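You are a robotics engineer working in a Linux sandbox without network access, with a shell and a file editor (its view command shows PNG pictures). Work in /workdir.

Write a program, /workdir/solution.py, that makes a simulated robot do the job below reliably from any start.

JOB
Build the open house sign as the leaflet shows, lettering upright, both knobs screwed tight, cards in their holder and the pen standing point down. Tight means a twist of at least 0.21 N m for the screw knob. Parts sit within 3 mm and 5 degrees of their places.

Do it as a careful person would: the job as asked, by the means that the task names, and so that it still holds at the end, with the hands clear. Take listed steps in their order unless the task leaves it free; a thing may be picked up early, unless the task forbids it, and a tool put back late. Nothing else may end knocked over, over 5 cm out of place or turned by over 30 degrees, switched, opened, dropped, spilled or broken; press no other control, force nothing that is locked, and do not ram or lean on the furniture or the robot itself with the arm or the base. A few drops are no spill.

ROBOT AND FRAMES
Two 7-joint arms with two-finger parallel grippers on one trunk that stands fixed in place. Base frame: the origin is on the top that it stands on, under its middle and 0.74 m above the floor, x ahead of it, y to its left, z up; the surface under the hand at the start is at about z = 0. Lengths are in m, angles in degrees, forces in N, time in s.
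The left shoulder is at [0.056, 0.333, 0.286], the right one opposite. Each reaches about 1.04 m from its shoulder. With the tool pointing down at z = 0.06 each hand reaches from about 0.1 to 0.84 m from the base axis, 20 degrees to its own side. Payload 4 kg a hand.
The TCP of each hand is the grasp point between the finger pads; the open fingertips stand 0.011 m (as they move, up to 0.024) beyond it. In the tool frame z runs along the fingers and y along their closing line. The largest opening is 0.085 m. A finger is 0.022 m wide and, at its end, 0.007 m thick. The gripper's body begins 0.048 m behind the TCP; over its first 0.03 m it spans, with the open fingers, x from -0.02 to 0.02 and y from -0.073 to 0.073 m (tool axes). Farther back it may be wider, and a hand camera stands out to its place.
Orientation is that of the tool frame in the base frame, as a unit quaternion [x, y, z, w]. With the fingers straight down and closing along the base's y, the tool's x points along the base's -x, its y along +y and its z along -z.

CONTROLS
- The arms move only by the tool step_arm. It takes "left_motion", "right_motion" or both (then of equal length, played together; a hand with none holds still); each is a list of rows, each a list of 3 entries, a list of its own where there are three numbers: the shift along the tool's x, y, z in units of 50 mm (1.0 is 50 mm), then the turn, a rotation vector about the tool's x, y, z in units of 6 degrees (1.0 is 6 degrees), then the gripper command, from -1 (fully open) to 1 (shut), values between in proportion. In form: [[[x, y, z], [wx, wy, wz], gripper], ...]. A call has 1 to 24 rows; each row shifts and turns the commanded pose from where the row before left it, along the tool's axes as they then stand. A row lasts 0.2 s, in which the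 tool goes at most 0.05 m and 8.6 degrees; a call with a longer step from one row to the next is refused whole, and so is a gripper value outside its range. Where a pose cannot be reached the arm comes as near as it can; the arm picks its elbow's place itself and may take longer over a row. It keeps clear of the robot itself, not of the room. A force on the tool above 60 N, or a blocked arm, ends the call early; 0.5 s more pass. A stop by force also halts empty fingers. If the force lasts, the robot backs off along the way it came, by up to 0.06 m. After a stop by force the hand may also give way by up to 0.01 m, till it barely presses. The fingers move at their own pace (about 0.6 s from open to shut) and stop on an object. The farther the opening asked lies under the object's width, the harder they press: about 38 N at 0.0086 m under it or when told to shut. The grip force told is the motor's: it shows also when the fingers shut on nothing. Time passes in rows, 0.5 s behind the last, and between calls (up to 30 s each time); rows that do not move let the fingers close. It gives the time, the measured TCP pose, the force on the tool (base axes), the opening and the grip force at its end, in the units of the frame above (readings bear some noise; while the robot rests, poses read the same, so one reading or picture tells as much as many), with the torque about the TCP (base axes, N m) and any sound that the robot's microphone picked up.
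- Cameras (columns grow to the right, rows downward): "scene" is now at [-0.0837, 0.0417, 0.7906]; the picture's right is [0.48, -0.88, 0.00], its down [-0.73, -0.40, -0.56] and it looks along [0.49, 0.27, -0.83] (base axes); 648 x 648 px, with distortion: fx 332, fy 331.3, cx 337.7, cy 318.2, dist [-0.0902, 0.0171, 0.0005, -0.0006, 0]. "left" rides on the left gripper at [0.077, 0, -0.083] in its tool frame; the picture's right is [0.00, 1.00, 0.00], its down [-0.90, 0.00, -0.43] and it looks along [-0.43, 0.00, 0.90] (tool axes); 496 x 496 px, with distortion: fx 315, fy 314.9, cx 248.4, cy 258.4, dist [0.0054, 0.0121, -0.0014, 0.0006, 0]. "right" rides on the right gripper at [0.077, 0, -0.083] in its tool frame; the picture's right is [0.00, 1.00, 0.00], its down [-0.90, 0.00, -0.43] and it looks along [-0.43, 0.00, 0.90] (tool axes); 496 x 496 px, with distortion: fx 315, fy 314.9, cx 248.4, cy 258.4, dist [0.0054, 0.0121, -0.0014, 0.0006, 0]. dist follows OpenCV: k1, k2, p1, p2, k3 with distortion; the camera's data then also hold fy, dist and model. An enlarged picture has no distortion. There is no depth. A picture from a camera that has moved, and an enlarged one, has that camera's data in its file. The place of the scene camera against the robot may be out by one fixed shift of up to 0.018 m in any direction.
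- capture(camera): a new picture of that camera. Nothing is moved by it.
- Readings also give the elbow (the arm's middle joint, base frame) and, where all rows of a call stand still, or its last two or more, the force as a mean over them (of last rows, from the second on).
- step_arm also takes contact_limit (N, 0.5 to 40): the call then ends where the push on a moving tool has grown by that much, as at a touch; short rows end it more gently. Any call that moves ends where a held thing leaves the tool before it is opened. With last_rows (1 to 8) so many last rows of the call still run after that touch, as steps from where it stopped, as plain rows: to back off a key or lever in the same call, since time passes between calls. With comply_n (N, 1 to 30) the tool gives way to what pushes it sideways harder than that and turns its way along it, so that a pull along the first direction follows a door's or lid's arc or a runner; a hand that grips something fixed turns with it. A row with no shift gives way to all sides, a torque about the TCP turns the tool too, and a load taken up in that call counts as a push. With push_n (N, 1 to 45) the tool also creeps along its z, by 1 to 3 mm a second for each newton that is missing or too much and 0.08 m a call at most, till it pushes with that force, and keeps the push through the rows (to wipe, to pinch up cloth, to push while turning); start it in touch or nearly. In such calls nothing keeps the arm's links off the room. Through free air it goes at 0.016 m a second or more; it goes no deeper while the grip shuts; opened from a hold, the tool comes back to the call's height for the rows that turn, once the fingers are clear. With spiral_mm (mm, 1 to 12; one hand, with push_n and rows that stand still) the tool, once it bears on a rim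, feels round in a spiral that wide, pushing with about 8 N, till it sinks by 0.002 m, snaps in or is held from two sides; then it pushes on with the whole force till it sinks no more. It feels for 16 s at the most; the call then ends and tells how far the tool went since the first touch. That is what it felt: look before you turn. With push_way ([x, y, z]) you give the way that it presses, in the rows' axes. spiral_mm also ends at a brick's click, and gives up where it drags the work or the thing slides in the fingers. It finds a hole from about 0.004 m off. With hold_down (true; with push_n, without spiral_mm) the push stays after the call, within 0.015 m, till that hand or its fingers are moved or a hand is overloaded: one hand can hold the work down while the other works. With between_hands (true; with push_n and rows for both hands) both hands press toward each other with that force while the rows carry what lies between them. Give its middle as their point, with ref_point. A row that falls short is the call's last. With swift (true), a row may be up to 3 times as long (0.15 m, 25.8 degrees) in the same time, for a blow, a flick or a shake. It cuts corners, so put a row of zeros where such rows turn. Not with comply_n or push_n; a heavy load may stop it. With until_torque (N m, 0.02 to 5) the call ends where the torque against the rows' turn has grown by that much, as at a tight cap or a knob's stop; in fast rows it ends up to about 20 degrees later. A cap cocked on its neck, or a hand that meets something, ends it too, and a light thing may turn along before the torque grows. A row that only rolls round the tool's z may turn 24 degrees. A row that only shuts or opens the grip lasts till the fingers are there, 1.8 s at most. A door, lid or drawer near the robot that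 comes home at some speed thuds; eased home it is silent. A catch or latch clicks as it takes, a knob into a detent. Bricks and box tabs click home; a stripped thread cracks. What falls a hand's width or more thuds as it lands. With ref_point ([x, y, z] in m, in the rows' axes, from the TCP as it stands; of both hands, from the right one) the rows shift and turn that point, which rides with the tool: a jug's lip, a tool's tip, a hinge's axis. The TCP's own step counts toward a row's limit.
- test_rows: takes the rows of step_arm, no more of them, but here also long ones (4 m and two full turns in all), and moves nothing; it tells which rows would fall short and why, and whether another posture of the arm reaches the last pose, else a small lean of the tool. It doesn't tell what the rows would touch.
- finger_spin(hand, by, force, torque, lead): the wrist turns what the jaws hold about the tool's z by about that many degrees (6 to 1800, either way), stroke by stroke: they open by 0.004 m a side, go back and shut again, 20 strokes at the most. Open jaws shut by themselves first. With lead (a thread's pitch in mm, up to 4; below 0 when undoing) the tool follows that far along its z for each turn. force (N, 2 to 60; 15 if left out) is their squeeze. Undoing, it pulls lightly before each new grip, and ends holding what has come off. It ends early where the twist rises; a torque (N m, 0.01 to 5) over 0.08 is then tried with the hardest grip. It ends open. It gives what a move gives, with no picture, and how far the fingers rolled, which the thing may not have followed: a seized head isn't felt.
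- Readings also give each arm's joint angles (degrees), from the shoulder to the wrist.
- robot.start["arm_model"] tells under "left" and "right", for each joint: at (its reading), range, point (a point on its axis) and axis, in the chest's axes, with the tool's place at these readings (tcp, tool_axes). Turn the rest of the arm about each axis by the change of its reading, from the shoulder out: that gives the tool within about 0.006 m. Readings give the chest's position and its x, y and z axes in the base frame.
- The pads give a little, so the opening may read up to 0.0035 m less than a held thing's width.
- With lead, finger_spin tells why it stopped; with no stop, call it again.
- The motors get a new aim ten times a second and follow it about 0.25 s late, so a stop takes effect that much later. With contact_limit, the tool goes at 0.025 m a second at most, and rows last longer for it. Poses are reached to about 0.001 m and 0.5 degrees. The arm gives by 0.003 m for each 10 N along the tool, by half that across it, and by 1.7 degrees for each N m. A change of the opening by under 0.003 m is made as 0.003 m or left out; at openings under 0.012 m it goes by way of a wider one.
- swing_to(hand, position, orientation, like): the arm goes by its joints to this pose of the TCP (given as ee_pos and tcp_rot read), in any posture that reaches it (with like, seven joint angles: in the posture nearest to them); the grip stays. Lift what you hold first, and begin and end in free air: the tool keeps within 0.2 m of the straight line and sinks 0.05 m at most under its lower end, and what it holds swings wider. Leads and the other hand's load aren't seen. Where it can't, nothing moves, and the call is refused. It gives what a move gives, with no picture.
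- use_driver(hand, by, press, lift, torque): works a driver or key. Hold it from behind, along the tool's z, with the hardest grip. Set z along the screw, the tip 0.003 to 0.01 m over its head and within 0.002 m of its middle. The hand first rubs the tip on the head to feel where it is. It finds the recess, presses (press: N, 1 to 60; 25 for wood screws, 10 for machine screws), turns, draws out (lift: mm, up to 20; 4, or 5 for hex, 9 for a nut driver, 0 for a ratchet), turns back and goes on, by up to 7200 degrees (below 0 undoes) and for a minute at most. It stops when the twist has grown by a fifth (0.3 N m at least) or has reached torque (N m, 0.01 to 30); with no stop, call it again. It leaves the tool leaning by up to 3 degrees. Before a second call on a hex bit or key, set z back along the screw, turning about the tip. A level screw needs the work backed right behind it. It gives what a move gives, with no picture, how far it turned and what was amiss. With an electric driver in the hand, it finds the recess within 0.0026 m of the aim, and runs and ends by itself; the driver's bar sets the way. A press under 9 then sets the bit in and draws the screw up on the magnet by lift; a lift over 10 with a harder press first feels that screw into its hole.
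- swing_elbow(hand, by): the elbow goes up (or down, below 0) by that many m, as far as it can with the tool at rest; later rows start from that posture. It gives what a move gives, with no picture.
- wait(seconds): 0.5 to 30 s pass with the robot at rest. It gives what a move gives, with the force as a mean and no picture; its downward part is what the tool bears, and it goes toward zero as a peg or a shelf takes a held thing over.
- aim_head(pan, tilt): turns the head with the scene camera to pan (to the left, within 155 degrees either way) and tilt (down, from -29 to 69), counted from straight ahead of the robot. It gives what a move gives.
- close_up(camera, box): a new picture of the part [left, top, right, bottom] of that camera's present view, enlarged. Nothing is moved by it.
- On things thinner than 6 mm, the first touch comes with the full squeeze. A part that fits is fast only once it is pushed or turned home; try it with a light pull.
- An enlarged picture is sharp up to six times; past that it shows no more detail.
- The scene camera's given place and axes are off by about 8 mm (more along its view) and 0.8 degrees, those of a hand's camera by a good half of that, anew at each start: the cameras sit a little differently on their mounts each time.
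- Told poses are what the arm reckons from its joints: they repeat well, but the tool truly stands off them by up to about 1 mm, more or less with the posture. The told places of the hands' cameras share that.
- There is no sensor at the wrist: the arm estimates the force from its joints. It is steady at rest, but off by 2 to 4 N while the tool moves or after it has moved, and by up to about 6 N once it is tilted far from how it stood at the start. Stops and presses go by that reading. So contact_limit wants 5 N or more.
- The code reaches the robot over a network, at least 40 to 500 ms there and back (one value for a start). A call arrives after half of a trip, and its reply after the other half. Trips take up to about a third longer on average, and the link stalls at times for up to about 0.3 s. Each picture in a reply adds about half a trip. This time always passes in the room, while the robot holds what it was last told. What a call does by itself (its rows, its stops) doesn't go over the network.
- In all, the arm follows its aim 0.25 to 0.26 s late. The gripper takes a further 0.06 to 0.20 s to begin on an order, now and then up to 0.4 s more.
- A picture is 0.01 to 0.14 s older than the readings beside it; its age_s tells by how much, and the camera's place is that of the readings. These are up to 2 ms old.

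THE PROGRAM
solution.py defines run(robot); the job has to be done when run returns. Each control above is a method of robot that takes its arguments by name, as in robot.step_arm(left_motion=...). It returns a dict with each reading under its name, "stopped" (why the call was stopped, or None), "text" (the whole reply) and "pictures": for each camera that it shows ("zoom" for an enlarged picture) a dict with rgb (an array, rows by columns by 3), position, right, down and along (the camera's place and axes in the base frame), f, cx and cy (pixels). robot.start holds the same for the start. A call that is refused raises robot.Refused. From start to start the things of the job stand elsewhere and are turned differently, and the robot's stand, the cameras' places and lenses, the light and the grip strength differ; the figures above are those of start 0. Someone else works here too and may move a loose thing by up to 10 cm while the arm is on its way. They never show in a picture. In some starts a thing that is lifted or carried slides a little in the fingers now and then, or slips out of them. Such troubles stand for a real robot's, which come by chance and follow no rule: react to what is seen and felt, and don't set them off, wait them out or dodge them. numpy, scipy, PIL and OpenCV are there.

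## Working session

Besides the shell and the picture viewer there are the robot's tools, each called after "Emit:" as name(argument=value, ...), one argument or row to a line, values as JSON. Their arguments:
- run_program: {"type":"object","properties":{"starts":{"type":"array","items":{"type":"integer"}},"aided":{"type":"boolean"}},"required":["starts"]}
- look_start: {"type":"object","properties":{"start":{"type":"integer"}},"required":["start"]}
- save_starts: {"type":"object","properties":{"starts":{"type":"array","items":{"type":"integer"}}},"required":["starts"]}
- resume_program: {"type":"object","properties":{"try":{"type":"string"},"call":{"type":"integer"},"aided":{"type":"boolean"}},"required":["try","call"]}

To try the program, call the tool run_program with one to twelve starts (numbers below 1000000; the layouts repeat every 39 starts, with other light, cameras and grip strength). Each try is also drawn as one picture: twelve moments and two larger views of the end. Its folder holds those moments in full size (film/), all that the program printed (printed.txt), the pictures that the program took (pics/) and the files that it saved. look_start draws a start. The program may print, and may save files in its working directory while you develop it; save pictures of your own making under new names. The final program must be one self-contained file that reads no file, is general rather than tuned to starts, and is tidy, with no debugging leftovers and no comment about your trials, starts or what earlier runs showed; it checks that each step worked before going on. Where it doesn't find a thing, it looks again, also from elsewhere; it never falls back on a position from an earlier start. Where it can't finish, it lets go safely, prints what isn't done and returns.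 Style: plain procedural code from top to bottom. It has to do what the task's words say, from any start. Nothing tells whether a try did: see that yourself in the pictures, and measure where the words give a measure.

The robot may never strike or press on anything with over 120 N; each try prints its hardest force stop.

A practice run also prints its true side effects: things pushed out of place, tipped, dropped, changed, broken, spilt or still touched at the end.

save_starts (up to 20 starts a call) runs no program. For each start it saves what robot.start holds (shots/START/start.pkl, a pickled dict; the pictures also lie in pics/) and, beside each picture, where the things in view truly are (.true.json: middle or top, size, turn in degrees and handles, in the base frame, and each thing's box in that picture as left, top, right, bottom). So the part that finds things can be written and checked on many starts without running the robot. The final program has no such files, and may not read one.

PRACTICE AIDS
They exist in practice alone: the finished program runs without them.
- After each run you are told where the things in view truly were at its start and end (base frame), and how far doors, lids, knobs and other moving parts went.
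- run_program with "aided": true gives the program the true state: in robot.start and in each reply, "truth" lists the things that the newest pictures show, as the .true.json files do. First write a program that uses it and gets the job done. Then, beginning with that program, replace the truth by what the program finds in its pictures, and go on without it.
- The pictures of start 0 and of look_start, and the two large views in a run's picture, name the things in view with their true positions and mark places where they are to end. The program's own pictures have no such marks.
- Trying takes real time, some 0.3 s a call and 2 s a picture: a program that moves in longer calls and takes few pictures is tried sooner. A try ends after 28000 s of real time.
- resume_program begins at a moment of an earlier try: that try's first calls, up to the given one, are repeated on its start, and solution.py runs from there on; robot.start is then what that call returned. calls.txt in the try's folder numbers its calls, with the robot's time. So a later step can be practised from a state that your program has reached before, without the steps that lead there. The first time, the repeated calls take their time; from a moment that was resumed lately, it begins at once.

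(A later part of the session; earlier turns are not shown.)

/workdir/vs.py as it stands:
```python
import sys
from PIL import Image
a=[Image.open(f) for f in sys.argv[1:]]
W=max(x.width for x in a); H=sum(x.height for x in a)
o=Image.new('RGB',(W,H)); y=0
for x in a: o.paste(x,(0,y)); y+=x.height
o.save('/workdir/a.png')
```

Emit:
run_program(
  starts=[235,236,237,239,242,246,249,254,259,261,262,267],
  aided=true,
)

```text
start 235: the program ran to its end; ended at 1416 s after 613 calls; force stops 0; side effects: none; picture: runs/032_start235/film.png
truly, at the start (base frame, m): grooved post middle [0.455, 0.74, 0.101], turned -90.0 degrees; grooved post middle [0.455, 0.65, 0.101], turned 90.0 degrees; green sign strip middle [0.325, 0.695, 0.023], turned -90.0 degrees; red sign panel middle [0.39, 0.695, 0.051], turned -90.0 degrees; blue sign strip middle [0.26, 0.695, 0.023], turned -90.0 degrees; cap rail middle [0.43, 0.44, 0.025], turned -90.0 degrees; card holder middle [0.207, 0.175, 0.021], turned -19.0 degrees; business card pack middle [0.384, 0.081, 0.034], turned 83.0 degrees; guest pen middle [0.425, 0.205, 0.072], turned -90.0 degrees; screw knob middle [0.152, 0.335, 0.015], turned -147.0 degrees; screw knob middle [0.532, 0.254, 0.019], turned -3.0 degrees; sign base middle [0.295, 0.44, 0.021], turned -90.0 degrees; sign parts board middle [0.355, 0.44, 0.017], turned -90.0 degrees; studio microphone middle [0.45, -0.138, 0.069], turned -90.0 degrees; white lead middle [0.362, -0.153, 0.003]; blue lead middle [0.296, -0.153, 0.003]
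truly, at the end (base frame, m): grooved post middle [0.33, 0.538, 0.109], turned -93.0 degrees; grooved post middle [0.33, 0.342, 0.109], turned 86.0 degrees; green sign strip middle [0.33, 0.44, 0.049], turned -90.0 degrees; red sign panel middle [0.33, 0.44, 0.107], turned -90.0 degrees; blue sign strip middle [0.33, 0.439, 0.165], turned -90.0 degrees; cap rail middle [0.329, 0.44, 0.187], turned -90.0 degrees; card holder middle [0.264, 0.479, 0.041], turned 90.0 degrees; business card pack middle [0.264, 0.479, 0.057], turned 91.0 degrees; guest pen middle [0.265, 0.365, 0.08], turned -86.0 degrees; screw knob middle [0.33, 0.537, 0.21], turned 35.0 degrees; screw knob middle [0.33, 0.342, 0.21], turned 166.0 degrees; wiring chart middle [0.679, -0.45, 0.188], turned -90.0 degrees; sign base middle [0.295, 0.44, 0.021], turned -90.0 degrees; sign parts board middle [0.355, 0.44, 0.017], turned -90.0 degrees

start 236: the program ran to its end; ended at 1368 s after 608 calls; force stops 0; side effects: none; picture: runs/032_start236/film.png
truly, at the start (base frame, m): grooved post middle [0.455, 0.64, 0.101], turned -90.0 degrees; grooved post middle [0.455, 0.55, 0.101], turned 90.0 degrees; green sign strip middle [0.325, 0.595, 0.023], turned -90.0 degrees; red sign panel middle [0.39, 0.595, 0.051], turned -90.0 degrees; blue sign strip middle [0.26, 0.595, 0.023], turned -90.0 degrees; cap rail middle [0.43, 0.34, 0.025], turned -90.0 degrees; card holder middle [0.22, 0.017, 0.022], turned 33.0 degrees; business card pack middle [0.531, 0.064, 0.007], turned 81.0 degrees; guest pen middle [0.425, 0.105, 0.072], turned -90.0 degrees; screw knob middle [0.295, 0.139, 0.023], turned 106.0 degrees; screw knob middle [0.376, 0.16, 0.023], turned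 -146.0 degrees; sign leaflet middle [0.628, 0.4, 0.133], turned -84.0 degrees; sign parts board middle [0.355, 0.34, 0.017], turned -90.0 degrees; sign base middle [0.295, 0.34, 0.021], turned -90.0 degrees; studio microphone middle [0.45, -0.238, 0.069], turned -90.0 degrees; white lead middle [0.362, -0.253, 0.003]
truly, at the end (base frame, m): grooved post middle [0.33, 0.438, 0.109], turned -91.0 degrees; grooved post middle [0.33, 0.242, 0.109], turned 87.0 degrees; green sign strip middle [0.33, 0.34, 0.049], turned -90.0 degrees; red sign panel middle [0.33, 0.341, 0.107], turned -90.0 degrees; blue sign strip middle [0.33, 0.34, 0.165], turned -90.0 degrees; cap rail middle [0.33, 0.34, 0.187], turned -90.0 degrees; card holder middle [0.265, 0.38, 0.041], turned 90.0 degrees; business card pack middle [0.265, 0.38, 0.057], turned 90.0 degrees; guest pen middle [0.265, 0.264, 0.08], turned -133.0 degrees; screw knob middle [0.33, 0.438, 0.21], turned -119.0 degrees; screw knob middle [0.33, 0.242, 0.21], turned -62.0 degrees; wiring chart middle [0.678, -0.55, 0.188], turned -90.0 degrees; sign base middle [0.295, 0.34, 0.021], turned -90.0 degrees; sign parts board middle [0.355, 0.34, 0.017], turned -90.0 degrees; desk camera middle [0.45, -0.363, 0.051], turned -90.0 degrees

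start 237: the program ran to its end; ended at 1446 s after 641 calls; force stops 0; side effects: none; picture: runs/032_start237/film.png
truly, at the start (base frame, m): grooved post middle [0.455, 0.64, 0.101], turned -90.0 degrees; grooved post middle [0.455, 0.55, 0.101], turned 90.0 degrees; green sign strip middle [0.325, 0.595, 0.023], turned -90.0 degrees; red sign panel middle [0.39, 0.595, 0.051], turned -90.0 degrees; blue sign strip middle [0.26, 0.595, 0.023], turned -90.0 degrees; cap rail middle [0.43, 0.34, 0.025], turned -90.0 degrees; card holder middle [0.277, 0.015, 0.022], turned -126.0 degrees; business card pack middle [0.447, 0.035, 0.034], turned 104.0 degrees; guest pen middle [0.425, 0.105, 0.072], turned -90.0 degrees; screw knob middle [0.188, 0.127, 0.015], turned -44.0 degrees; screw knob middle [0.482, 0.233, 0.023], turned -170.0 degrees; studio microphone middle [0.45, -0.238, 0.069], turned -90.0 degrees; white lead middle [0.362, -0.253, 0.003]; blue lead middle [0.296, -0.253, 0.003]; sign leaflet middle [0.622, 0.286, 0.133], turned -88.0 degrees; sign base middle [0.295, 0.34, 0.021], turned -90.0 degrees
truly, at the end (base frame, m): grooved post middle [0.33, 0.438, 0.109], turned -94.0 degrees; grooved post middle [0.33, 0.242, 0.109], turned 87.0 degrees; green sign strip middle [0.33, 0.34, 0.049], turned -90.0 degrees; red sign panel middle [0.33, 0.34, 0.107], turned -90.0 degrees; blue sign strip middle [0.33, 0.34, 0.165], turned -90.0 degrees; cap rail middle [0.329, 0.339, 0.187], turned -90.0 degrees; card holder middle [0.264, 0.38, 0.041], turned -90.0 degrees; business card pack middle [0.265, 0.38, 0.057], turned 90.0 degrees; guest pen middle [0.264, 0.265, 0.08], turned -138.0 degrees; screw knob middle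 [0.33, 0.242, 0.21], turned 2.0 degrees; screw knob middle [0.33, 0.438, 0.21], turned -111.0 degrees; wiring chart middle [0.678, -0.55, 0.188], turned -90.0 degrees; sign base middle [0.295, 0.34, 0.021], turned -90.0 degrees; sign parts board middle [0.355, 0.34, 0.017], turned -90.0 degrees; desk camera middle [0.45, -0.363, 0.051], turned -90.0 degrees

start 239: the program ran to its end; ended at 1444 s after 535 calls; force stops 0; side effects: none; picture: runs/032_start239/film.png
truly, at the start (base frame, m): grooved post middle [0.455, 0.64, 0.101], turned -90.0 degrees; grooved post middle [0.455, 0.55, 0.101], turned 90.0 degrees; green sign strip middle [0.325, 0.595, 0.023], turned -90.0 degrees; red sign panel middle [0.39, 0.595, 0.051], turned -90.0 degrees; blue sign strip middle [0.26, 0.595, 0.023], turned -90.0 degrees; cap rail middle [0.43, 0.34, 0.025], turned -90.0 degrees; card holder middle [0.205, -0.006, 0.021], turned 154.0 degrees; business card pack middle [0.49, 0.096, 0.034], turned 113.0 degrees; guest pen middle [0.425, 0.105, 0.072], turned -90.0 degrees; screw knob middle [0.173, 0.218, 0.015], turned -104.0 degrees; screw knob middle [0.428, 0.148, 0.023], turned -156.0 degrees; studio microphone middle [0.45, -0.238, 0.069], turned -90.0 degrees; sign leaflet middle [0.642, 0.274, 0.133], turned -86.0 degrees; sign base middle [0.295, 0.34, 0.021], turned -90.0 degrees; white lead middle [0.362, -0.253, 0.003]
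truly, at the end (base frame, m): grooved post middle [0.33, 0.438, 0.109], turned -94.0 degrees; grooved post middle [0.33, 0.242, 0.109], turned 87.0 degrees; green sign strip middle [0.33, 0.341, 0.049], turned -90.0 degrees; red sign panel middle [0.33, 0.339, 0.107], turned -90.0 degrees; blue sign strip middle [0.329, 0.339, 0.165], turned -90.0 degrees; cap rail middle [0.33, 0.34, 0.187], turned -90.0 degrees; card holder middle [0.264, 0.38, 0.041], turned -90.0 degrees; business card pack middle [0.264, 0.38, 0.057], turned 90.0 degrees; guest pen middle [0.264, 0.264, 0.08], turned -136.0 degrees; screw knob middle [0.33, 0.242, 0.21], turned -139.0 degrees; screw knob middle [0.33, 0.438, 0.21], turned 155.0 degrees; wiring chart middle [0.678, -0.55, 0.188], turned -90.0 degrees; sign base middle [0.295, 0.34, 0.021], turned -90.0 degrees; sign parts board middle [0.355, 0.34, 0.017], turned -90.0 degrees; desk camera middle [0.45, -0.363, 0.051], turned -90.0 degrees

start 242: the program ran to its end; ended at 1331 s after 583 calls; force stops 0; side effects: none; picture: runs/032_start242/film.png
truly, at the start (base frame, m): grooved post middle [0.455, 0.64, 0.101], turned -90.0 degrees; grooved post middle [0.455, 0.55, 0.101], turned 90.0 degrees; green sign strip middle [0.325, 0.595, 0.023], turned -90.0 degrees; red sign panel middle [0.39, 0.595, 0.051], turned -90.0 degrees; blue sign strip middle [0.26, 0.595, 0.023], turned -90.0 degrees; cap rail middle [0.43, 0.34, 0.025], turned -90.0 degrees; card holder middle [0.225, 0.022, 0.022], turned 16.0 degrees; business card pack middle [0.452, 0.038, 0.034], turned -23.0 degrees; guest pen middle [0.425, 0.105, 0.072], turned -90.0 degrees; screw knob middle [0.238, 0.15, 0.023],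 turned -167.0 degrees; screw knob middle [0.362, 0.162, 0.023], turned -107.0 degrees; sign leaflet middle [0.631, 0.375, 0.133], turned -84.0 degrees; studio microphone middle [0.45, -0.238, 0.069], turned -90.0 degrees; sign parts board middle [0.355, 0.34, 0.017], turned -90.0 degrees; sign base middle [0.295, 0.34, 0.021], turned -90.0 degrees; white lead middle [0.362, -0.253, 0.003]
truly, at the end (base frame, m): grooved post middle [0.33, 0.438, 0.109], turned -94.0 degrees; grooved post middle [0.33, 0.242, 0.109], turned 88.0 degrees; green sign strip middle [0.33, 0.341, 0.049], turned -90.0 degrees; red sign panel middle [0.33, 0.34, 0.107], turned -90.0 degrees; blue sign strip middle [0.33, 0.34, 0.165], turned -90.0 degrees; cap rail middle [0.329, 0.339, 0.187], turned -90.0 degrees; card holder middle [0.264, 0.381, 0.041], turned 90.0 degrees; business card pack middle [0.264, 0.381, 0.057], turned 90.0 degrees; guest pen middle [0.264, 0.265, 0.08], turned -137.0 degrees; screw knob middle [0.33, 0.438, 0.21], turned -8.0 degrees; screw knob middle [0.33, 0.242, 0.21], turned 19.0 degrees; wiring chart middle [0.678, -0.55, 0.188], turned -90.0 degrees; sign base middle [0.295, 0.34, 0.021], turned -90.0 degrees; sign parts board middle [0.355, 0.34, 0.017], turned -90.0 degrees; desk camera middle [0.45, -0.363, 0.051], turned -90.0 degrees

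start 246: the program ran to its end; ended at 1251 s after 531 calls; force stops 0; side effects: none; picture: runs/032_start246/film.png
truly, at the start (base frame, m): grooved post middle [0.455, 0.64, 0.101], turned -90.0 degrees; grooved post middle [0.455, 0.55, 0.101], turned 90.0 degrees; green sign strip middle [0.325, 0.595, 0.023], turned -90.0 degrees; red sign panel middle [0.39, 0.595, 0.051], turned -90.0 degrees; blue sign strip middle [0.26, 0.595, 0.023], turned -90.0 degrees; cap rail middle [0.43, 0.34, 0.025], turned -90.0 degrees; card holder middle [0.194, 0.027, 0.019], turned 130.0 degrees; business card pack middle [0.427, 0.022, 0.034], turned -107.0 degrees; guest pen middle [0.425, 0.105, 0.072], turned -90.0 degrees; screw knob middle [0.177, 0.187, 0.015], turned 75.0 degrees; screw knob middle [0.517, 0.403, 0.018], turned 29.0 degrees; sign base middle [0.295, 0.34, 0.021], turned -90.0 degrees; sign parts board middle [0.355, 0.34, 0.017], turned -90.0 degrees; sign leaflet middle [0.65, 0.369, 0.133], turned -88.0 degrees; studio microphone middle [0.45, -0.238, 0.069], turned -90.0 degrees; white lead middle [0.362, -0.253, 0.003]
truly, at the end (base frame, m): grooved post middle [0.33, 0.438, 0.109], turned -93.0 degrees; grooved post middle [0.33, 0.242, 0.109], turned 87.0 degrees; green sign strip middle [0.33, 0.34, 0.049], turned -90.0 degrees; red sign panel middle [0.33, 0.34, 0.107], turned -90.0 degrees; blue sign strip middle [0.33, 0.34, 0.165], turned -90.0 degrees; cap rail middle [0.331, 0.341, 0.187], turned -90.0 degrees; card holder middle [0.264, 0.38, 0.041], turned -90.0 degrees; business card pack middle [0.264, 0.381, 0.057], turned 90.0 degrees; guest pen middle [0.265, 0.265, 0.08], turned -116.0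 degrees; screw knob middle [0.33, 0.242, 0.21], turned -136.0 degrees; screw knob middle [0.33, 0.438, 0.21], turned -25.0 degrees; wiring chart middle [0.678, -0.55, 0.188], turned -90.0 degrees; sign base middle [0.295, 0.34, 0.021], turned -90.0 degrees; sign parts board middle [0.355, 0.34, 0.017], turned -90.0 degrees; desk camera middle [0.45, -0.363, 0.051], turned -90.0 degrees

start 249: the program ran to its end; ended at 1320 s after 568 calls; force stops 0; side effects: none; picture: runs/032_start249/film.png
truly, at the start (base frame, m): grooved post middle [0.455, 0.74, 0.101], turned -90.0 degrees; grooved post middle [0.455, 0.65, 0.101], turned 90.0 degrees; green sign strip middle [0.325, 0.695, 0.023], turned -90.0 degrees; red sign panel middle [0.39, 0.695, 0.051], turned -90.0 degrees; blue sign strip middle [0.26, 0.695, 0.023], turned -90.0 degrees; cap rail middle [0.43, 0.44, 0.025], turned -90.0 degrees; card holder middle [0.19, 0.093, 0.018], turned 129.0 degrees; business card pack middle [0.427, 0.045, 0.012], turned 35.0 degrees; guest pen middle [0.425, 0.205, 0.072], turned -90.0 degrees; screw knob middle [0.315, 0.088, 0.023], turned -90.0 degrees; screw knob middle [0.532, 0.375, 0.015], turned 51.0 degrees; studio microphone middle [0.45, -0.138, 0.069], turned -90.0 degrees; white lead middle [0.362, -0.153, 0.003]; blue lead middle [0.296, -0.153, 0.003]; red lead middle [0.23, -0.153, 0.003]; desk camera middle [0.45, -0.263, 0.051], turned -90.0 degrees
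truly, at the end (base frame, m): grooved post middle [0.33, 0.538, 0.109], turned -93.0 degrees; grooved post middle [0.33, 0.342, 0.109], turned 88.0 degrees; green sign strip middle [0.33, 0.441, 0.049], turned -90.0 degrees; red sign panel middle [0.33, 0.44, 0.107], turned -90.0 degrees; blue sign strip middle [0.33, 0.44, 0.165], turned -90.0 degrees; cap rail middle [0.33, 0.44, 0.187], turned -90.0 degrees; card holder middle [0.265, 0.481, 0.041], turned -90.0 degrees; business card pack middle [0.265, 0.481, 0.057], turned 90.0 degrees; guest pen middle [0.264, 0.364, 0.08], turned -83.0 degrees; screw knob middle [0.33, 0.342, 0.21], turned 1.0 degrees; screw knob middle [0.33, 0.538, 0.21], turned -91.0 degrees; wiring chart middle [0.679, -0.45, 0.188], turned -90.0 degrees; sign base middle [0.295, 0.44, 0.021], turned -90.0 degrees; sign parts board middle [0.355, 0.44, 0.017], turned -90.0 degrees

start 254: the program ran to its end; ended at 1253 s after 562 calls; force stops 0; side effects: none; picture: runs/032_start254/film.png
truly, at the start (base frame, m): grooved post middle [0.455, 0.74, 0.101], turned -90.0 degrees; grooved post middle [0.455, 0.65, 0.101], turned 90.0 degrees; green sign strip middle [0.325, 0.695, 0.023], turned -90.0 degrees; red sign panel middle [0.39, 0.695, 0.051], turned -90.0 degrees; blue sign strip middle [0.26, 0.695, 0.023], turned -90.0 degrees; cap rail middle [0.43, 0.44, 0.025], turned -90.0 degrees; card holder middle [0.224, 0.203, 0.022], turned 159.0 degrees; business card pack middle [0.395, 0.042, 0.026], turned 177.0 degrees; guest pen middle [0.425, 0.205, 0.072], turned -90.0 degrees; screw knob middle [0.221, 0.596, 0.023], turned -102.0 degrees; screw knob middle [0.544, 0.5, 0.015], turned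 -166.0 degrees; studio microphone middle [0.45, -0.138, 0.069], turned -90.0 degrees; white lead middle [0.362, -0.153, 0.003]; blue lead middle [0.296, -0.153, 0.003]; red lead middle [0.23, -0.153, 0.003]; desk camera middle [0.45, -0.263, 0.051], turned -90.0 degrees
truly, at the end (base frame, m): grooved post middle [0.33, 0.538, 0.109], turned -93.0 degrees; grooved post middle [0.33, 0.342, 0.109], turned 86.0 degrees; green sign strip middle [0.33, 0.439, 0.049], turned -90.0 degrees; red sign panel middle [0.33, 0.44, 0.107], turned -90.0 degrees; blue sign strip middle [0.33, 0.441, 0.165], turned -90.0 degrees; cap rail middle [0.33, 0.441, 0.187], turned -90.0 degrees; card holder middle [0.265, 0.48, 0.041], turned -90.0 degrees; business card pack middle [0.265, 0.481, 0.057], turned -90.0 degrees; guest pen middle [0.265, 0.365, 0.08], turned -86.0 degrees; screw knob middle [0.33, 0.342, 0.21], turned 44.0 degrees; screw knob middle [0.33, 0.538, 0.21], turned 149.0 degrees; wiring chart middle [0.679, -0.45, 0.188], turned -90.0 degrees; sign base middle [0.295, 0.44, 0.021], turned -90.0 degrees; sign parts board middle [0.355, 0.44, 0.017], turned -90.0 degrees

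start 259: the program ran to its end; ended at 1314 s after 657 calls; force stops 0; side effects: none; picture: runs/032_start259/film.png
truly, at the start (base frame, m): grooved post middle [0.405, 0.69, 0.101], turned -90.0 degrees; grooved post middle [0.405, 0.6, 0.101], turned 90.0 degrees; green sign strip middle [0.275, 0.645, 0.023], turned -90.0 degrees; red sign panel middle [0.34, 0.645, 0.051], turned -90.0 degrees; blue sign strip middle [0.21, 0.645, 0.023], turned -90.0 degrees; cap rail middle [0.38, 0.39, 0.025], turned -90.0 degrees; card holder middle [0.189, 0.142, 0.022], turned -54.0 degrees; business card pack middle [0.299, 0.02, 0.032], turned 63.0 degrees; guest pen middle [0.375, 0.155, 0.072], turned -90.0 degrees; screw knob middle [0.219, 0.236, 0.023], turned 109.0 degrees; screw knob middle [0.316, 0.17, 0.023], turned -108.0 degrees; sign leaflet middle [0.564, 0.262, 0.133], turned -88.0 degrees; studio microphone middle [0.4, -0.188, 0.069], turned -90.0 degrees; white lead middle [0.312, -0.203, 0.003]
truly, at the end (base frame, m): grooved post middle [0.28, 0.488, 0.109], turned -89.0 degrees; grooved post middle [0.28, 0.292, 0.109], turned 87.0 degrees; green sign strip middle [0.28, 0.39, 0.049], turned -90.0 degrees; red sign panel middle [0.28, 0.391, 0.107], turned -90.0 degrees; blue sign strip middle [0.28, 0.39, 0.165], turned -90.0 degrees; cap rail middle [0.279, 0.39, 0.187], turned -90.0 degrees; card holder middle [0.189, 0.142, 0.022], turned -54.0 degrees; business card pack middle [0.299, 0.018, 0.032], turned 62.0 degrees; guest pen middle [0.375, 0.155, 0.072], turned -90.0 degrees; screw knob middle [0.28, 0.292, 0.21], turned -42.0 degrees; screw knob middle [0.403, 0.226, 0.027], turned 27.0 degrees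; wiring chart middle [0.629, -0.5, 0.188], turned -90.0 degrees

start 261: the program ran to its end; ended at 1269 s after 579 calls; force stops 0; side effects: none; picture: runs/032_start261/film.png
truly, at the start (base frame, m): grooved post middle [0.405, 0.69, 0.101], turned -90.0 degrees; grooved post middle [0.405, 0.6, 0.101], turned 90.0 degrees; green sign strip middle [0.275, 0.645, 0.023], turned -90.0 degrees; red sign panel middle [0.34, 0.645, 0.051], turned -90.0 degrees; blue sign strip middle [0.21, 0.645, 0.023], turned -90.0 degrees; cap rail middle [0.38, 0.39, 0.025], turned -90.0 degrees; card holder middle [0.042, 0.144, 0.014], turned 54.0 degrees; business card pack middle [0.323, 0.046, 0.034], turned 68.0 degrees; guest pen middle [0.375, 0.155, 0.072], turned -90.0 degrees; screw knob middle [0.128, 0.224, 0.015], turned -158.0 degrees; screw knob middle [0.459, 0.373, 0.016], turned -48.0 degrees; studio microphone middle [0.4, -0.188, 0.069], turned -90.0 degrees; white lead middle [0.312, -0.203, 0.003]; blue lead middle [0.246, -0.203, 0.003]
truly, at the end (base frame, m): grooved post middle [0.28, 0.488, 0.109], turned -93.0 degrees; grooved post middle [0.28, 0.292, 0.109], turned 87.0 degrees; green sign strip middle [0.28, 0.389, 0.049], turned -90.0 degrees; red sign panel middle [0.28, 0.39, 0.107], turned -90.0 degrees; blue sign strip middle [0.28, 0.391, 0.165], turned -90.0 degrees; cap rail middle [0.28, 0.39, 0.187], turned -90.0 degrees; card holder middle [0.215, 0.429, 0.041], turned 90.0 degrees; business card pack middle [0.215, 0.429, 0.057], turned -90.0 degrees; guest pen middle [0.215, 0.314, 0.08], turned -114.0 degrees; screw knob middle [0.28, 0.292, 0.21], turned -11.0 degrees; screw knob middle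 [0.28, 0.488, 0.21], turned 92.0 degrees; wiring chart middle [0.629, -0.5, 0.188], turned -90.0 degrees; sign base middle [0.245, 0.39, 0.021], turned -90.0 degrees; sign parts board middle [0.305, 0.39, 0.017], turned -90.0 degrees

start 262: the program ran to its end; ended at 1343 s after 586 calls; force stops 0; side effects: none; picture: runs/032_start262/film.png
truly, at the start (base frame, m): grooved post middle [0.405, 0.64, 0.101], turned -90.0 degrees; grooved post middle [0.405, 0.55, 0.101], turned 90.0 degrees; green sign strip middle [0.275, 0.595, 0.023], turned -90.0 degrees; red sign panel middle [0.34, 0.595, 0.051], turned -90.0 degrees; blue sign strip middle [0.21, 0.595, 0.023], turned -90.0 degrees; cap rail middle [0.38, 0.34, 0.025], turned -90.0 degrees; card holder middle [0.034, 0.11, 0.014], turned 21.0 degrees; business card pack middle [0.433, 0.08, 0.034], turned -105.0 degrees; guest pen middle [0.375, 0.105, 0.072], turned -90.0 degrees; screw knob middle [0.235, 0.134, 0.023], turned -177.0 degrees; screw knob middle [0.498, 0.205, 0.015], turned 14.0 degrees; sign leaflet middle [0.607, 0.256, 0.133], turned -91.0 degrees; studio microphone middle [0.4, -0.238, 0.069], turned -90.0 degrees; sign parts board middle [0.305, 0.34, 0.017], turned -90.0 degrees; sign base middle [0.245, 0.34, 0.021], turned -90.0 degrees; white lead middle [0.312, -0.253, 0.003]
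truly, at the end (base frame, m): grooved post middle [0.28, 0.438, 0.109], turned -93.0 degrees; grooved post middle [0.28, 0.242, 0.109], turned 87.0 degrees; green sign strip middle [0.28, 0.339, 0.049], turned -90.0 degrees; red sign panel middle [0.28, 0.34, 0.107], turned -90.0 degrees; blue sign strip middle [0.28, 0.34, 0.165], turned -90.0 degrees; cap rail middle [0.281, 0.341, 0.187], turned -90.0 degrees; card holder middle [0.214, 0.379, 0.041], turned 90.0 degrees; business card pack middle [0.215, 0.379, 0.057], turned 90.0 degrees; guest pen middle [0.216, 0.264, 0.08], turned -102.0 degrees; screw knob middle [0.28, 0.438, 0.21], turned -150.0 degrees; screw knob middle [0.28, 0.243, 0.21], turned 56.0 degrees; wiring chart middle [0.628, -0.55, 0.188], turned -90.0 degrees; sign base middle [0.245, 0.34, 0.021], turned -90.0 degrees; sign parts board middle [0.305, 0.34, 0.017], turned -90.0 degrees; desk camera middle [0.4, -0.363, 0.051], turned -90.0 degrees

start 267: the program ran to its end; ended at 1399 s after 585 calls; force stops 0; side effects: none; picture: runs/032_start267/film.png
truly, at the start (base frame, m): grooved post middle [0.455, 0.74, 0.101], turned -90.0 degrees; grooved post middle [0.455, 0.65, 0.101], turned 90.0 degrees; green sign strip middle [0.325, 0.695, 0.023], turned -90.0 degrees; red sign panel middle [0.39, 0.695, 0.051], turned -90.0 degrees; blue sign strip middle [0.26, 0.695, 0.023], turned -90.0 degrees; cap rail middle [0.43, 0.44, 0.025], turned -90.0 degrees; card holder middle [0.239, 0.104, 0.022], turned 89.0 degrees; business card pack middle [0.354, 0.045, 0.007], turned 8.0 degrees; guest pen middle [0.425, 0.205, 0.072], turned -90.0 degrees; screw knob middle [0.173, 0.37, 0.015], turned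 37.0 degrees; screw knob middle [0.443, 0.263, 0.023], turned 101.0 degrees; studio microphone middle [0.45, -0.138, 0.069], turned -90.0 degrees; white lead middle [0.362, -0.153, 0.003]; blue lead middle [0.296, -0.153, 0.003]; red lead middle [0.23, -0.153, 0.003]; desk camera middle [0.45, -0.262, 0.051], turned -90.0 degrees
truly, at the end (base frame, m): grooved post middle [0.33, 0.538, 0.109], turned -94.0 degrees; grooved post middle [0.33, 0.342, 0.109], turned 87.0 degrees; green sign strip middle [0.33, 0.44, 0.049], turned -90.0 degrees; red sign panel middle [0.33, 0.44, 0.107], turned -90.0 degrees; blue sign strip middle [0.33, 0.44, 0.165], turned -90.0 degrees; cap rail middle [0.329, 0.44, 0.187], turned -90.0 degrees; card holder middle [0.264, 0.48, 0.041], turned -90.0 degrees; business card pack middle [0.265, 0.481, 0.057], turned -90.0 degrees; guest pen middle [0.265, 0.365, 0.08], turned -84.0 degrees; screw knob middle [0.33, 0.342, 0.21], turned -144.0 degrees; screw knob middle [0.33, 0.538, 0.21], turned 74.0 degrees; wiring chart middle [0.679, -0.45, 0.188], turned -90.0 degrees; sign base middle [0.295, 0.44, 0.021], turned -90.0 degrees; sign parts board middle [0.355, 0.44, 0.017], turned -90.0 degrees
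```

```bash
cd /workdir
grep -n "bring\|TROUBLE\|PRINT\|SOUND\|END" runs/032_start259/log.txt | cut -d: -f2- | cut -c1-170; for d in runs/032_*; do echo $d $(grep -c PRINT $d/log.txt) $(grep -c "NOT IN" $d/log.txt) $(grep -c lowered $d/log.txt); done
```

```text
 64 168.1 === bring first knob
118 254.5 === bring second knob
175 351.9 === bring first post
205 407.5 === bring second post
292 536.8 === bring green strip
335 616.1 === bring red panel
373 671.8 === bring blue strip
410 722.5 === bring rail
444 773.3 === bring first knob
564 1155.0 TROUBLE in locate : the first knob was not found
565 1156.7 PRINT the first knob was not found; trying again
653 1311.1 TROUBLE in locate : the first knob was not found
654 1312.8 PRINT Stopped: the first knob was not found. Not in place: first knob, second knob, holder, cards, pen.
655 1313.6 END cpu 224 pics 193
runs/032_start235 0 3 19
runs/032_start236 3 3 17
runs/032_start237 1 6 19
runs/032_start239 0 2 19
runs/032_start242 0 3 19
runs/032_start246 0 2 18
runs/032_start249 1 4 17
runs/032_start254 2 4 16
runs/032_start259 2 2 17
runs/032_start261 0 3 18
runs/032_start262 2 4 16
runs/032_start267 0 4 18
```

```bash
cd /workdir && ./lq 032_start259 444 660 | cut -c1-175 | head -70; ls runs/032_start259/pics | grep png | awk -F_ '$1>480 && $1<560' | tr '\n' ' '; cat ev.py | head -60 | cut -c1-220
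```

```text
444 773.3    fit rail pic 443 n 1 sh 0.86 p 0.94 (0.2787 0.3889 0.1872 y90.1 t0.0) err[-1.3 -1.1  0.2] T[y-90 t0] 
444 773.3 in place rail [-1.   0.   0.2 -0.   0.  -0.8]
444 773.3 === bring first knob
444 773.3 NOT IN PLACE first knob [ 121.  -224.8 -184.    -0.    -0.  -135.5]
444 773.3 plan first knob cost 0.2 tool (0.402 0.067 0.043 lean 0 cam -90) grasp [ 0.  0. 35.] w30  to [0.281, 0.291, 0.192] t0 0.3s
449 782.9    fit first knob pic 449 n 1 sh 0.52 p 0.90 (0.4023 0.0668 0.0267 y-45.5 t0.0) err[-3.7 -0.2 -0.3] T[y-19 t0] 
449 782.9 plan first knob cost -3.9 tool (0.402 0.067 0.043 lean 0 cam -90) grasp [ 0.  0. 35.] w30  to [0.281, 0.291, 0.192] t0 0.3s
453 789.5 grip 0.000 -> 0.0300 41.2
459 796.1    fit first knob pic 458 n 1 sh 0.46 p 0.84 (0.2816 0.2937 0.2455 y-45.0 t0.2) err[-1.4  0.7 -4.5] T[y-19 t1] amiss 0.36
459 796.1 load moved [-1.2  0.1  0.8  0.   0.1  0. ] host shift [1.1 1.  0.2 0.  0.  0. ] w 0.03
463 804.8 lowered short 8.3 feel [0.  4.5 0. ] off [-3.8   0.05] (0.277 0.289 0.236 lean 0 cam -90) F [0.1, -0.3, -1.4]
467 809.7 lowered short 7.1 feel [0. 0. 0.] off [-0.8  -0.35] (0.280 0.289 0.235 lean 0 cam -90) F [0.3, -1.2, 1.0]
469 812.4 grip 0.039 -> 0.0391 0.1
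471 813.7    spin: 780.0 [0.2792, 0.2916, 0.2276] [-0.1, 0.06, -0.13]
472 875.1    spin: 900.0 [0.2775, 0.2914, 0.2251] [-0.25, 0.2, 0.19]
473 948.5    stop: finger_spin the twist at the wrist rose to the torque asked for F [0.5, -1.0, -2.7] w 0.0445
473 948.5    spin: 476.0 [0.2779, 0.2908, 0.2228] [-0.06, -0.06, 0.02]
474 1000.2    stop: finger_spin the twist at the wrist rose to the torque asked for F [1.2, 1.0, -2.1] w 0.0441
474 1000.2    spin: 2.0 [0.278, 0.2909, 0.2229] [-0.37, 0.02, -0.04]
478 1014.1    fit first knob pic 477 n 1 sh 0.45 p 0.90 (0.2804 0.2915 0.2106 y-60.0 t0.0) err[ 0.4 -0.5  0.6] T[y-41 t0] 
486 1022.8    fit first knob pic 482 n 1 sh 0.46 p 0.88 (0.2803 0.2913 0.2105 y-60.0 t0.0) err[ 0.3 -0.7  0.5] T[y-41 t0] 
490 1027.3    fit first knob pic 489 n 1 sh 0.23 p 0.51 (0.3994 0.3730 0.0267 y67.5 t0.0) err[ -3.6 147.   -0.3] T[y27 t0] 
490 1027.3 spot first knob (0.3994 0.3730 0.0267 y67.5 t0.0) err[ -3.6 147.   -0.3] T[y27 t0] 0.1s
497 1036.5    fit first knob pic 493 n 1 sh 0.10 p 0.33 (0.3983 0.3718 0.0267 y67.4 t0.0) err[ -4.7 145.8  -0.3] T[y27 t0] 
507 1057.1 spot first knob (0.3976 0.3728 0.0267 y72.5 t0.0) err[ -5.4 146.8  -0.3] T[y27 t0] 0.1s
515 1068.8    fit first knob pic 511 n 1 sh 0.12 p 0.30 (0.3993 0.3733 0.0267 y71.8 t0.0) err[ -3.7 147.3  -0.3] T[y27 t0] 
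527 1093.3 spot first knob (0.1714 0.3450 0.0267 y85.0 t0.0) err[-108.6   53.  -183.4] T[y-41 t0] 0.2s
535 1105.8    fit first knob pic 531 n 1 sh 0.05 p 0.00 (0.1714 0.3442 0.0267 y84.9 t0.0) err[-108.6   52.2 -183.3] T[y-42 t0] 
546 1125.0 spot first knob (0.3982 0.3734 0.0267 y72.5 t0.0) err[ -4.8 147.4  -0.3] T[y27 t0] 0.1s
554 1136.3    fit first knob pic 549 n 1 sh 0.11 p 0.29 (0.3991 0.3739 0.0267 y71.9 t0.0) err[ -3.9 147.9  -0.3] T[y27 t0] 
564 1155.0 spot first knob False 0.1s
564 1155.0 TROUBLE in locate : the first knob was not found
565 1156.7 PRINT the first knob was not found; trying again
578 1184.0 spot first knob (0.3976 0.3740 0.0266 y70.0 t0.0) err[ -5.4 148.   -0.4] T[y27 t0] 0.1s
586 1195.0    fit first knob pic 581 n 1 sh 0.11 p 0.28 (0.3984 0.3751 0.0266 y69.6 t0.0) err[ -4.6 149.1  -0.4] T[y27 t0] 
596 1213.8 spot first knob (0.3977 0.3732 0.0267 y72.5 t0.0) err[ -5.3 147.2  -0.3] T[y27 t0] 0.1s
604 1225.8    fit first knob pic 600 n 1 sh 0.11 p 0.29 (0.3990 0.3738 0.0267 y72.1 t0.0) err[ -4.  147.8  -0.3] T[y27 t0] 
616 1250.4 spot first knob (0.1714 0.3455 0.0266 y97.5 t0.0) err[-108.6   53.5 -183.4] T[y-42 t0] 0.2s
624 1262.6    fit first knob pic 620 n 1 sh 0.05 p 0.00 (0.1704 0.3455 0.0266 y97.4 t0.0) err[-109.6   53.5 -183.4] T[y-42 t0] 
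635 1281.5 spot first knob (0.3977 0.3741 0.0267 y75.0 t0.0) err[ -5.3 148.1  -0.3] T[y27 t0] 0.1s
643 1292.4    fit first knob pic 638 n 1 sh 0.10 p 0.29 (0.3990 0.3742 0.0267 y74.6 t0.0) err[ -4.  148.2  -0.3] T[y27 t0] 
653 1311.1 spot first knob False 0.1s
653 1311.1 TROUBLE in locate : the first knob was not found
654 1312.8 PRINT Stopped: the first knob was not found. Not in place: first knob, second knob, holder, cards, pen.
655 1313.6 END cpu 224 pics 193
482_zoom.png 483_zoom.png 487_zoom.png 488_zoom.png 493_zoom.png 503_zoom.png 504_zoom.png 525_zoom.png 526_zoom.png 530_zoom.png 533_zoom.png 534_zoom.png 537_zoom.png 538_zoom.png 541_zoom.png 544_zoom.png 545_zoom.png 548_zoom.png 551_zoom.png 555_zoom.png 556_zoom.png # replay of recorded vision events: python ev.py RUN [name filter] [first id]
import os; __name__='x'; exec(open('/workdir/bs.py').read())
openrun(sys.argv[1]); old=int(RUN.split('/')[-1][:3])<24
FILT=sys.argv[2] if len(sys.argv)>2 else ''
groups={}
for r in REC:
    if r['what']=='fit' and r['views'][0]>sorted(VIEWS)[7 if old else 9] and len(r['views'])<4: groups.setdefault(tuple(r['views']),[]).append(r)
LENS={}
if old:
    fn='/tmp/lens_%s.pkl'%RUN.split('/')[-1]
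    if not glob.glob(fn):
        argv=sys.argv; sys.argv=argv[:2]; src=open('bs2.py').read(); exec(src[:src.index('for n in LOOSE')].split('\n',1)[1]); sys.argv=argv
        pickle.dump({k:dict(v,doubt=0.002) for k,v in lenses.items()},open(fn,'wb'))
    LENS=pickle.load(open(fn,'rb'))
settle=lambda:None; check_load=lambda:None
_fit=fit_thing; LAST=[]
def fit_thing(*a,**k): r=_fit(*a,**k); LAST.append(r); return r
for ids,rs in groups.items():
    r=rs[0]; name=r['name']
    if FILT not in name or (len(sys.argv)>3 and ids[0]!=int(sys.argv[3])): continue
    restore(r); lenses.update(LENS); views=[view_at(i) for i in ids]
    for t in things.values(): t.setdefault('goals',[]); t.setdefault('done',False)
    thing=things[name]; truth=r['truth']
    for k in range(REC.index(r) if 0 else 0): pass
    if thing['pose'] is None: continue
    if old:
        for n,t in things.items():   # true places for the others
            if t['pose'] is not None and 'post' in n and n!=name and t['moved'] and over('base',t['pose'][None,:2,3])[0]>0:
                s=np.sign((t['pose'][:3,3]-things['base']['pose'][:3,3])@things['base']['pose'][:3,1])
                t['pose']=things['base']['pose']@frame([POST_X,s*POST_Y,0])@turn(Z,90+90*s)
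    if name in ORDER and thing['moved'] and not thing['goals'] and (things['rail']['moved'] or 'knob' not in name): thing['goals']=goals_for(name)
    both_views=lambda *a:views[-2:]; look=lambda *a:views[0]
    e0=err(name,thing['pose'],truth); LAST.clear(); t0=time.process_time(); extra=''
    if r['axes'] is not None:
        what='load'; hosts=[h for h in r['hosts'] if h!='rail']
        try: c=measure_load(hosts); extra='corr %s amiss %.2f'%((offset(inv(thing['pose'])@c@thing['pose'])*[1e3,1e3,1e3,1,1,1]).round(1)[[0,1,2,5]],LAST[0]['amiss']) if hosts else ''
        except Trouble as e: extra='TROUBLE %s %.2f'%(e,LAST[0]['amiss'])
        ok=True
    elif len(ids)==1: what='conf'; ok=confirm(name)
    else: what='insp' if thing['sure'] else 'INSP'; ok=inspect(name,views[:-2])
    f=[x for x in LAST if np.allclose(x['pose'],thing['pose'])]; f=f[-1] if f else max(LAST,key=lambda x:x['score'])
    if ok: f=dict(f,pose=thing['pose'])
    e=err(name,f['pose'],truth)
    if e is None: continue
    dy=wrap(heading(f['pose'][:3,1] if abs(f['pose'][2,2])>.8 else f['pose'][:3,2])-e[2]['yaw'])
    dy=0 if name in('pen',) or 'knob' in name and f['pose'][2,2]>.8 else wrap(dy-90*('knob' in name)) if 'knob' in name or 'post' in name else wrap(2*dy)/2
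    bad=norm(e[0])>2.2 or (abs(e[1])>3.5 and 'knob' not in name) or abs(e[1])>10
    print('%s %s %3d %-11s %s sh %.2f p %.2f n%4d e0 %5.1f err %s tilt %5.1f yaw %6.1f %s %s %.1fs'%(RUN.split('/')[-1][:3]+'_'+RUN.split('start')[-1],what,ids[0],name,'ok ' if ok else 'NO ',f['share'],f['paint'],f['foun
    if len(sys.argv)>3:
        thing['pose']=f['pose']; names=[name]+[h for h in r['hosts']]
        tile([overlay(v,[(things[n]['kind'],into_camera(v)@things[n]['pose'],screens(v,n)) for n in names],1,5) for v in views],len(views),'a.png',640); print(e[2])
        for x in sorted(LAST,key=lambda x:-x["score"])[:int(os.environ.get("N",5))]: print('   ',brief(name,x['pose']),'sh %.2f p %.2f sc %.2f'%(x['share'],x['paint'],x['score']))
        break
```

```bash
cd /workdir && python ev.py 032_start259 knob 2>&1 | cut -c1-150 | head -30; python ev.py 032_start259 knob 477 | cut -c1-200; cp a.png a1.png; python ev.py 032_start259 knob 482 | cut -c1-200 | head -3; cp a.png a2.png; python vs.py a1.png a2.png
```

```text
032_259 INSP  51 second knob ok  sh 0.72 p 0.91 n 153 e0   8.3 err [-1.6 -1.9 -0.3] tilt   0.0 yaw  180.0  BAD 1.3s
032_259 INSP  60 first knob  ok  sh 0.56 p 0.87 n 109 e0   4.0 err [-3.1 -1.7 -0.3] tilt   0.0 yaw   -1.6  BAD 1.7s
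032_259 conf  67 first knob  ok  sh 0.69 p 0.89 n  89 e0   3.6 err [-2.8 -1.2 -0.3] tilt   0.0 yaw   -1.4  BAD 0.0s
032_259 load  77 first knob  ok  sh 0.75 p 0.88 n  59 e0   0.9 err [-0.5  0.2 -0.6] tilt   0.2 yaw    0.4   0.0s
032_259 insp  86 first knob  ok  sh 0.73 p 0.91 n 121 e0   4.4 err [-1.6 -1.  -0.4] tilt   0.0 yaw   -0.7   0.3s
032_259 conf  93 first knob  NO  sh 0.45 p 0.85 n  59 e0   1.9 err [-1.9 -0.6 -0.4] tilt   0.0 yaw   -0.2   0.0s
032_259 INSP  95 first knob  ok  sh 0.95 p 0.87 n  81 e0   1.9 err [-0.8  1.3 -0.3] tilt   0.0 yaw    1.0   0.8s
032_259 load 108 first knob  ok  sh 0.58 p 0.60 n  49 e0   2.4 err [-1.7  1.2 -0.6] tilt   0.2 yaw    0.0   2.4s
032_259 insp 117 first knob  ok  sh 0.61 p 0.88 n 109 e0   1.6 err [-3.7 -0.4 -0.3] tilt   0.0 yaw    0.0  BAD 1.1s
032_259 conf 125 second knob NO  sh 0.39 p 0.75 n  50 e0   2.5 err [-1.3 -1.7 -0.3] tilt   0.0 yaw -179.9   0.0s
032_259 INSP 127 second knob ok  sh 0.75 p 0.88 n  77 e0   2.5 err [ 1.1 -2.3 -2. ] tilt  -0.2 yaw -179.3  BAD 1.0s
032_259 load 138 second knob ok  sh 0.80 p 0.86 n  60 e0   5.1 err [-5.   3.2 -6.2] tilt   0.1 yaw  179.7  BAD 2.3s
032_259 insp 146 second knob ok  sh 0.65 p 0.90 n 109 e0   6.6 err [-2.  -1.5 -0.3] tilt   0.0 yaw -179.4  BAD 1.3s
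032_259 conf 153 second knob ok  sh 0.62 p 0.83 n  82 e0   2.5 err [-1.8 -0.7 -0.3] tilt   0.0 yaw -179.7   0.0s
032_259 load 165 second knob ok  sh 0.59 p 0.75 n  59 e0   2.2 err [ 1.  -1.5 -1.9] tilt  10.6 yaw    0.0  BAD 2.4s
032_259 insp 174 second knob ok  sh 0.58 p 0.86 n 107 e0   2.3 err [ 3.2 -0.4 -0.3] tilt   0.0 yaw    0.0  BAD 1.1s
032_259 conf 449 first knob  ok  sh 0.52 p 0.90 n  82 e0   3.7 err [-3.7 -0.2 -0.3] tilt   0.0 yaw    0.0  BAD 0.0s
032_259 load 458 first knob  ok  sh 0.57 p 0.88 n  65 e0   2.0 err [-1.5 -0.1 -1.2] tilt  -0.9 yaw    0.0 corr [ 1.5  0.1 -0.2  0. ] amiss 0.37  2.6s
032_259 insp 477 first knob  NO  sh 0.71 p 0.91 n 130 e0   2.4 err [-2.3 -2.1  0.1] tilt   0.1 yaw    0.0  BAD 0.5s
032_259 INSP 482 first knob  NO  sh 0.53 p 0.90 n 132 e0   2.4 err [-0.5 -1.9  0.9] tilt   1.0 yaw    0.0   0.7s
032_259 INSP 493 first knob  NO  sh 0.12 p 0.34 n  20 e0 147.0 err [ -8.5 144.8   3.4] tilt  25.3 yaw    0.0  BAD 1.1s
032_259 INSP 511 first knob  NO  sh 0.12 p 0.35 n  24 e0 146.9 err [ -2.4 148.8  -4.5] tilt  25.2 yaw    0.0  BAD 1.1s
032_259 INSP 531 first knob  NO  sh 0.06 p 0.00 n   8 e0 219.6 err [-108.7   52.6 -187.5] tilt   0.1 yaw    0.0  BAD 0.6s
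032_259 INSP 549 first knob  NO  sh 0.11 p 0.34 n  22 e0 147.5 err [  0.8 150.3  -9. ] tilt  24.9 yaw    0.0  BAD 1.0s
032_259 INSP 581 first knob  NO  sh 0.12 p 0.33 n  23 e0 148.1 err [ -0.2 150.3  -8.1] tilt  25.2 yaw    0.0  BAD 1.0s
032_259 INSP 600 first knob  NO  sh 0.12 p 0.35 n  24 e0 147.3 err [ -0.7 150.2  -7.5] tilt  24.9 yaw    0.0  BAD 1.0s
032_259 INSP 620 first knob  NO  sh 0.05 p 0.00 n   8 e0 219.7 err [-109.6   53.5 -183.2] tilt   0.1 yaw    0.0  BAD 0.6s
032_259 INSP 638 first knob  NO  sh 0.10 p 0.34 n  20 e0 148.1 err [  0.2 151.   -8.9] tilt  24.9 yaw    0.0  BAD 1.0s
032_259 insp 477 first knob  NO  sh 0.71 p 0.91 n 130 e0   2.4 err [-2.3 -2.1  0.1] tilt   0.1 yaw    0.0  BAD 0.5s
{'name': 'screw knob', 'centre': [0.28, 0.292, 0.21], 'size': [0.03, 0.03, 0.037], 'yaw': -41.0, 'tilt': 0, 'foot_top_z': [0.192, 0.229]}
    (0.2777 0.2899 0.2101 yaw -64.6 tilt 0.1) sh 0.71 p 0.91 sc 0.77
    (0.2777 0.2899 0.2101 yaw -64.6 tilt 0.1) sh 0.71 p 0.91 sc 0.77
    (0.2778 0.2897 0.2108 yaw -60.0 tilt 0.2) sh 0.69 p 0.92 sc 0.77
    (0.2778 0.2899 0.2105 yaw -63.7 tilt 0.2) sh 0.70 p 0.91 sc 0.76
    (0.2778 0.2899 0.2105 yaw -63.7 tilt 0.2) sh 0.70 p 0.91 sc 0.76
032_259 INSP 482 first knob  NO  sh 0.53 p 0.90 n 132 e0   2.4 err [-0.5 -1.9  0.9] tilt   1.0 yaw    0.0   0.7s
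{'name': 'screw knob', 'centre': [0.28, 0.292, 0.21], 'size': [0.03, 0.03, 0.037], 'yaw': -41.0, 'tilt': 0, 'foot_top_z': [0.192, 0.229]}
    (0.2795 0.2901 0.2109 yaw -60.0 tilt 1.0) sh 0.53 p 0.90 sc 0.65
```

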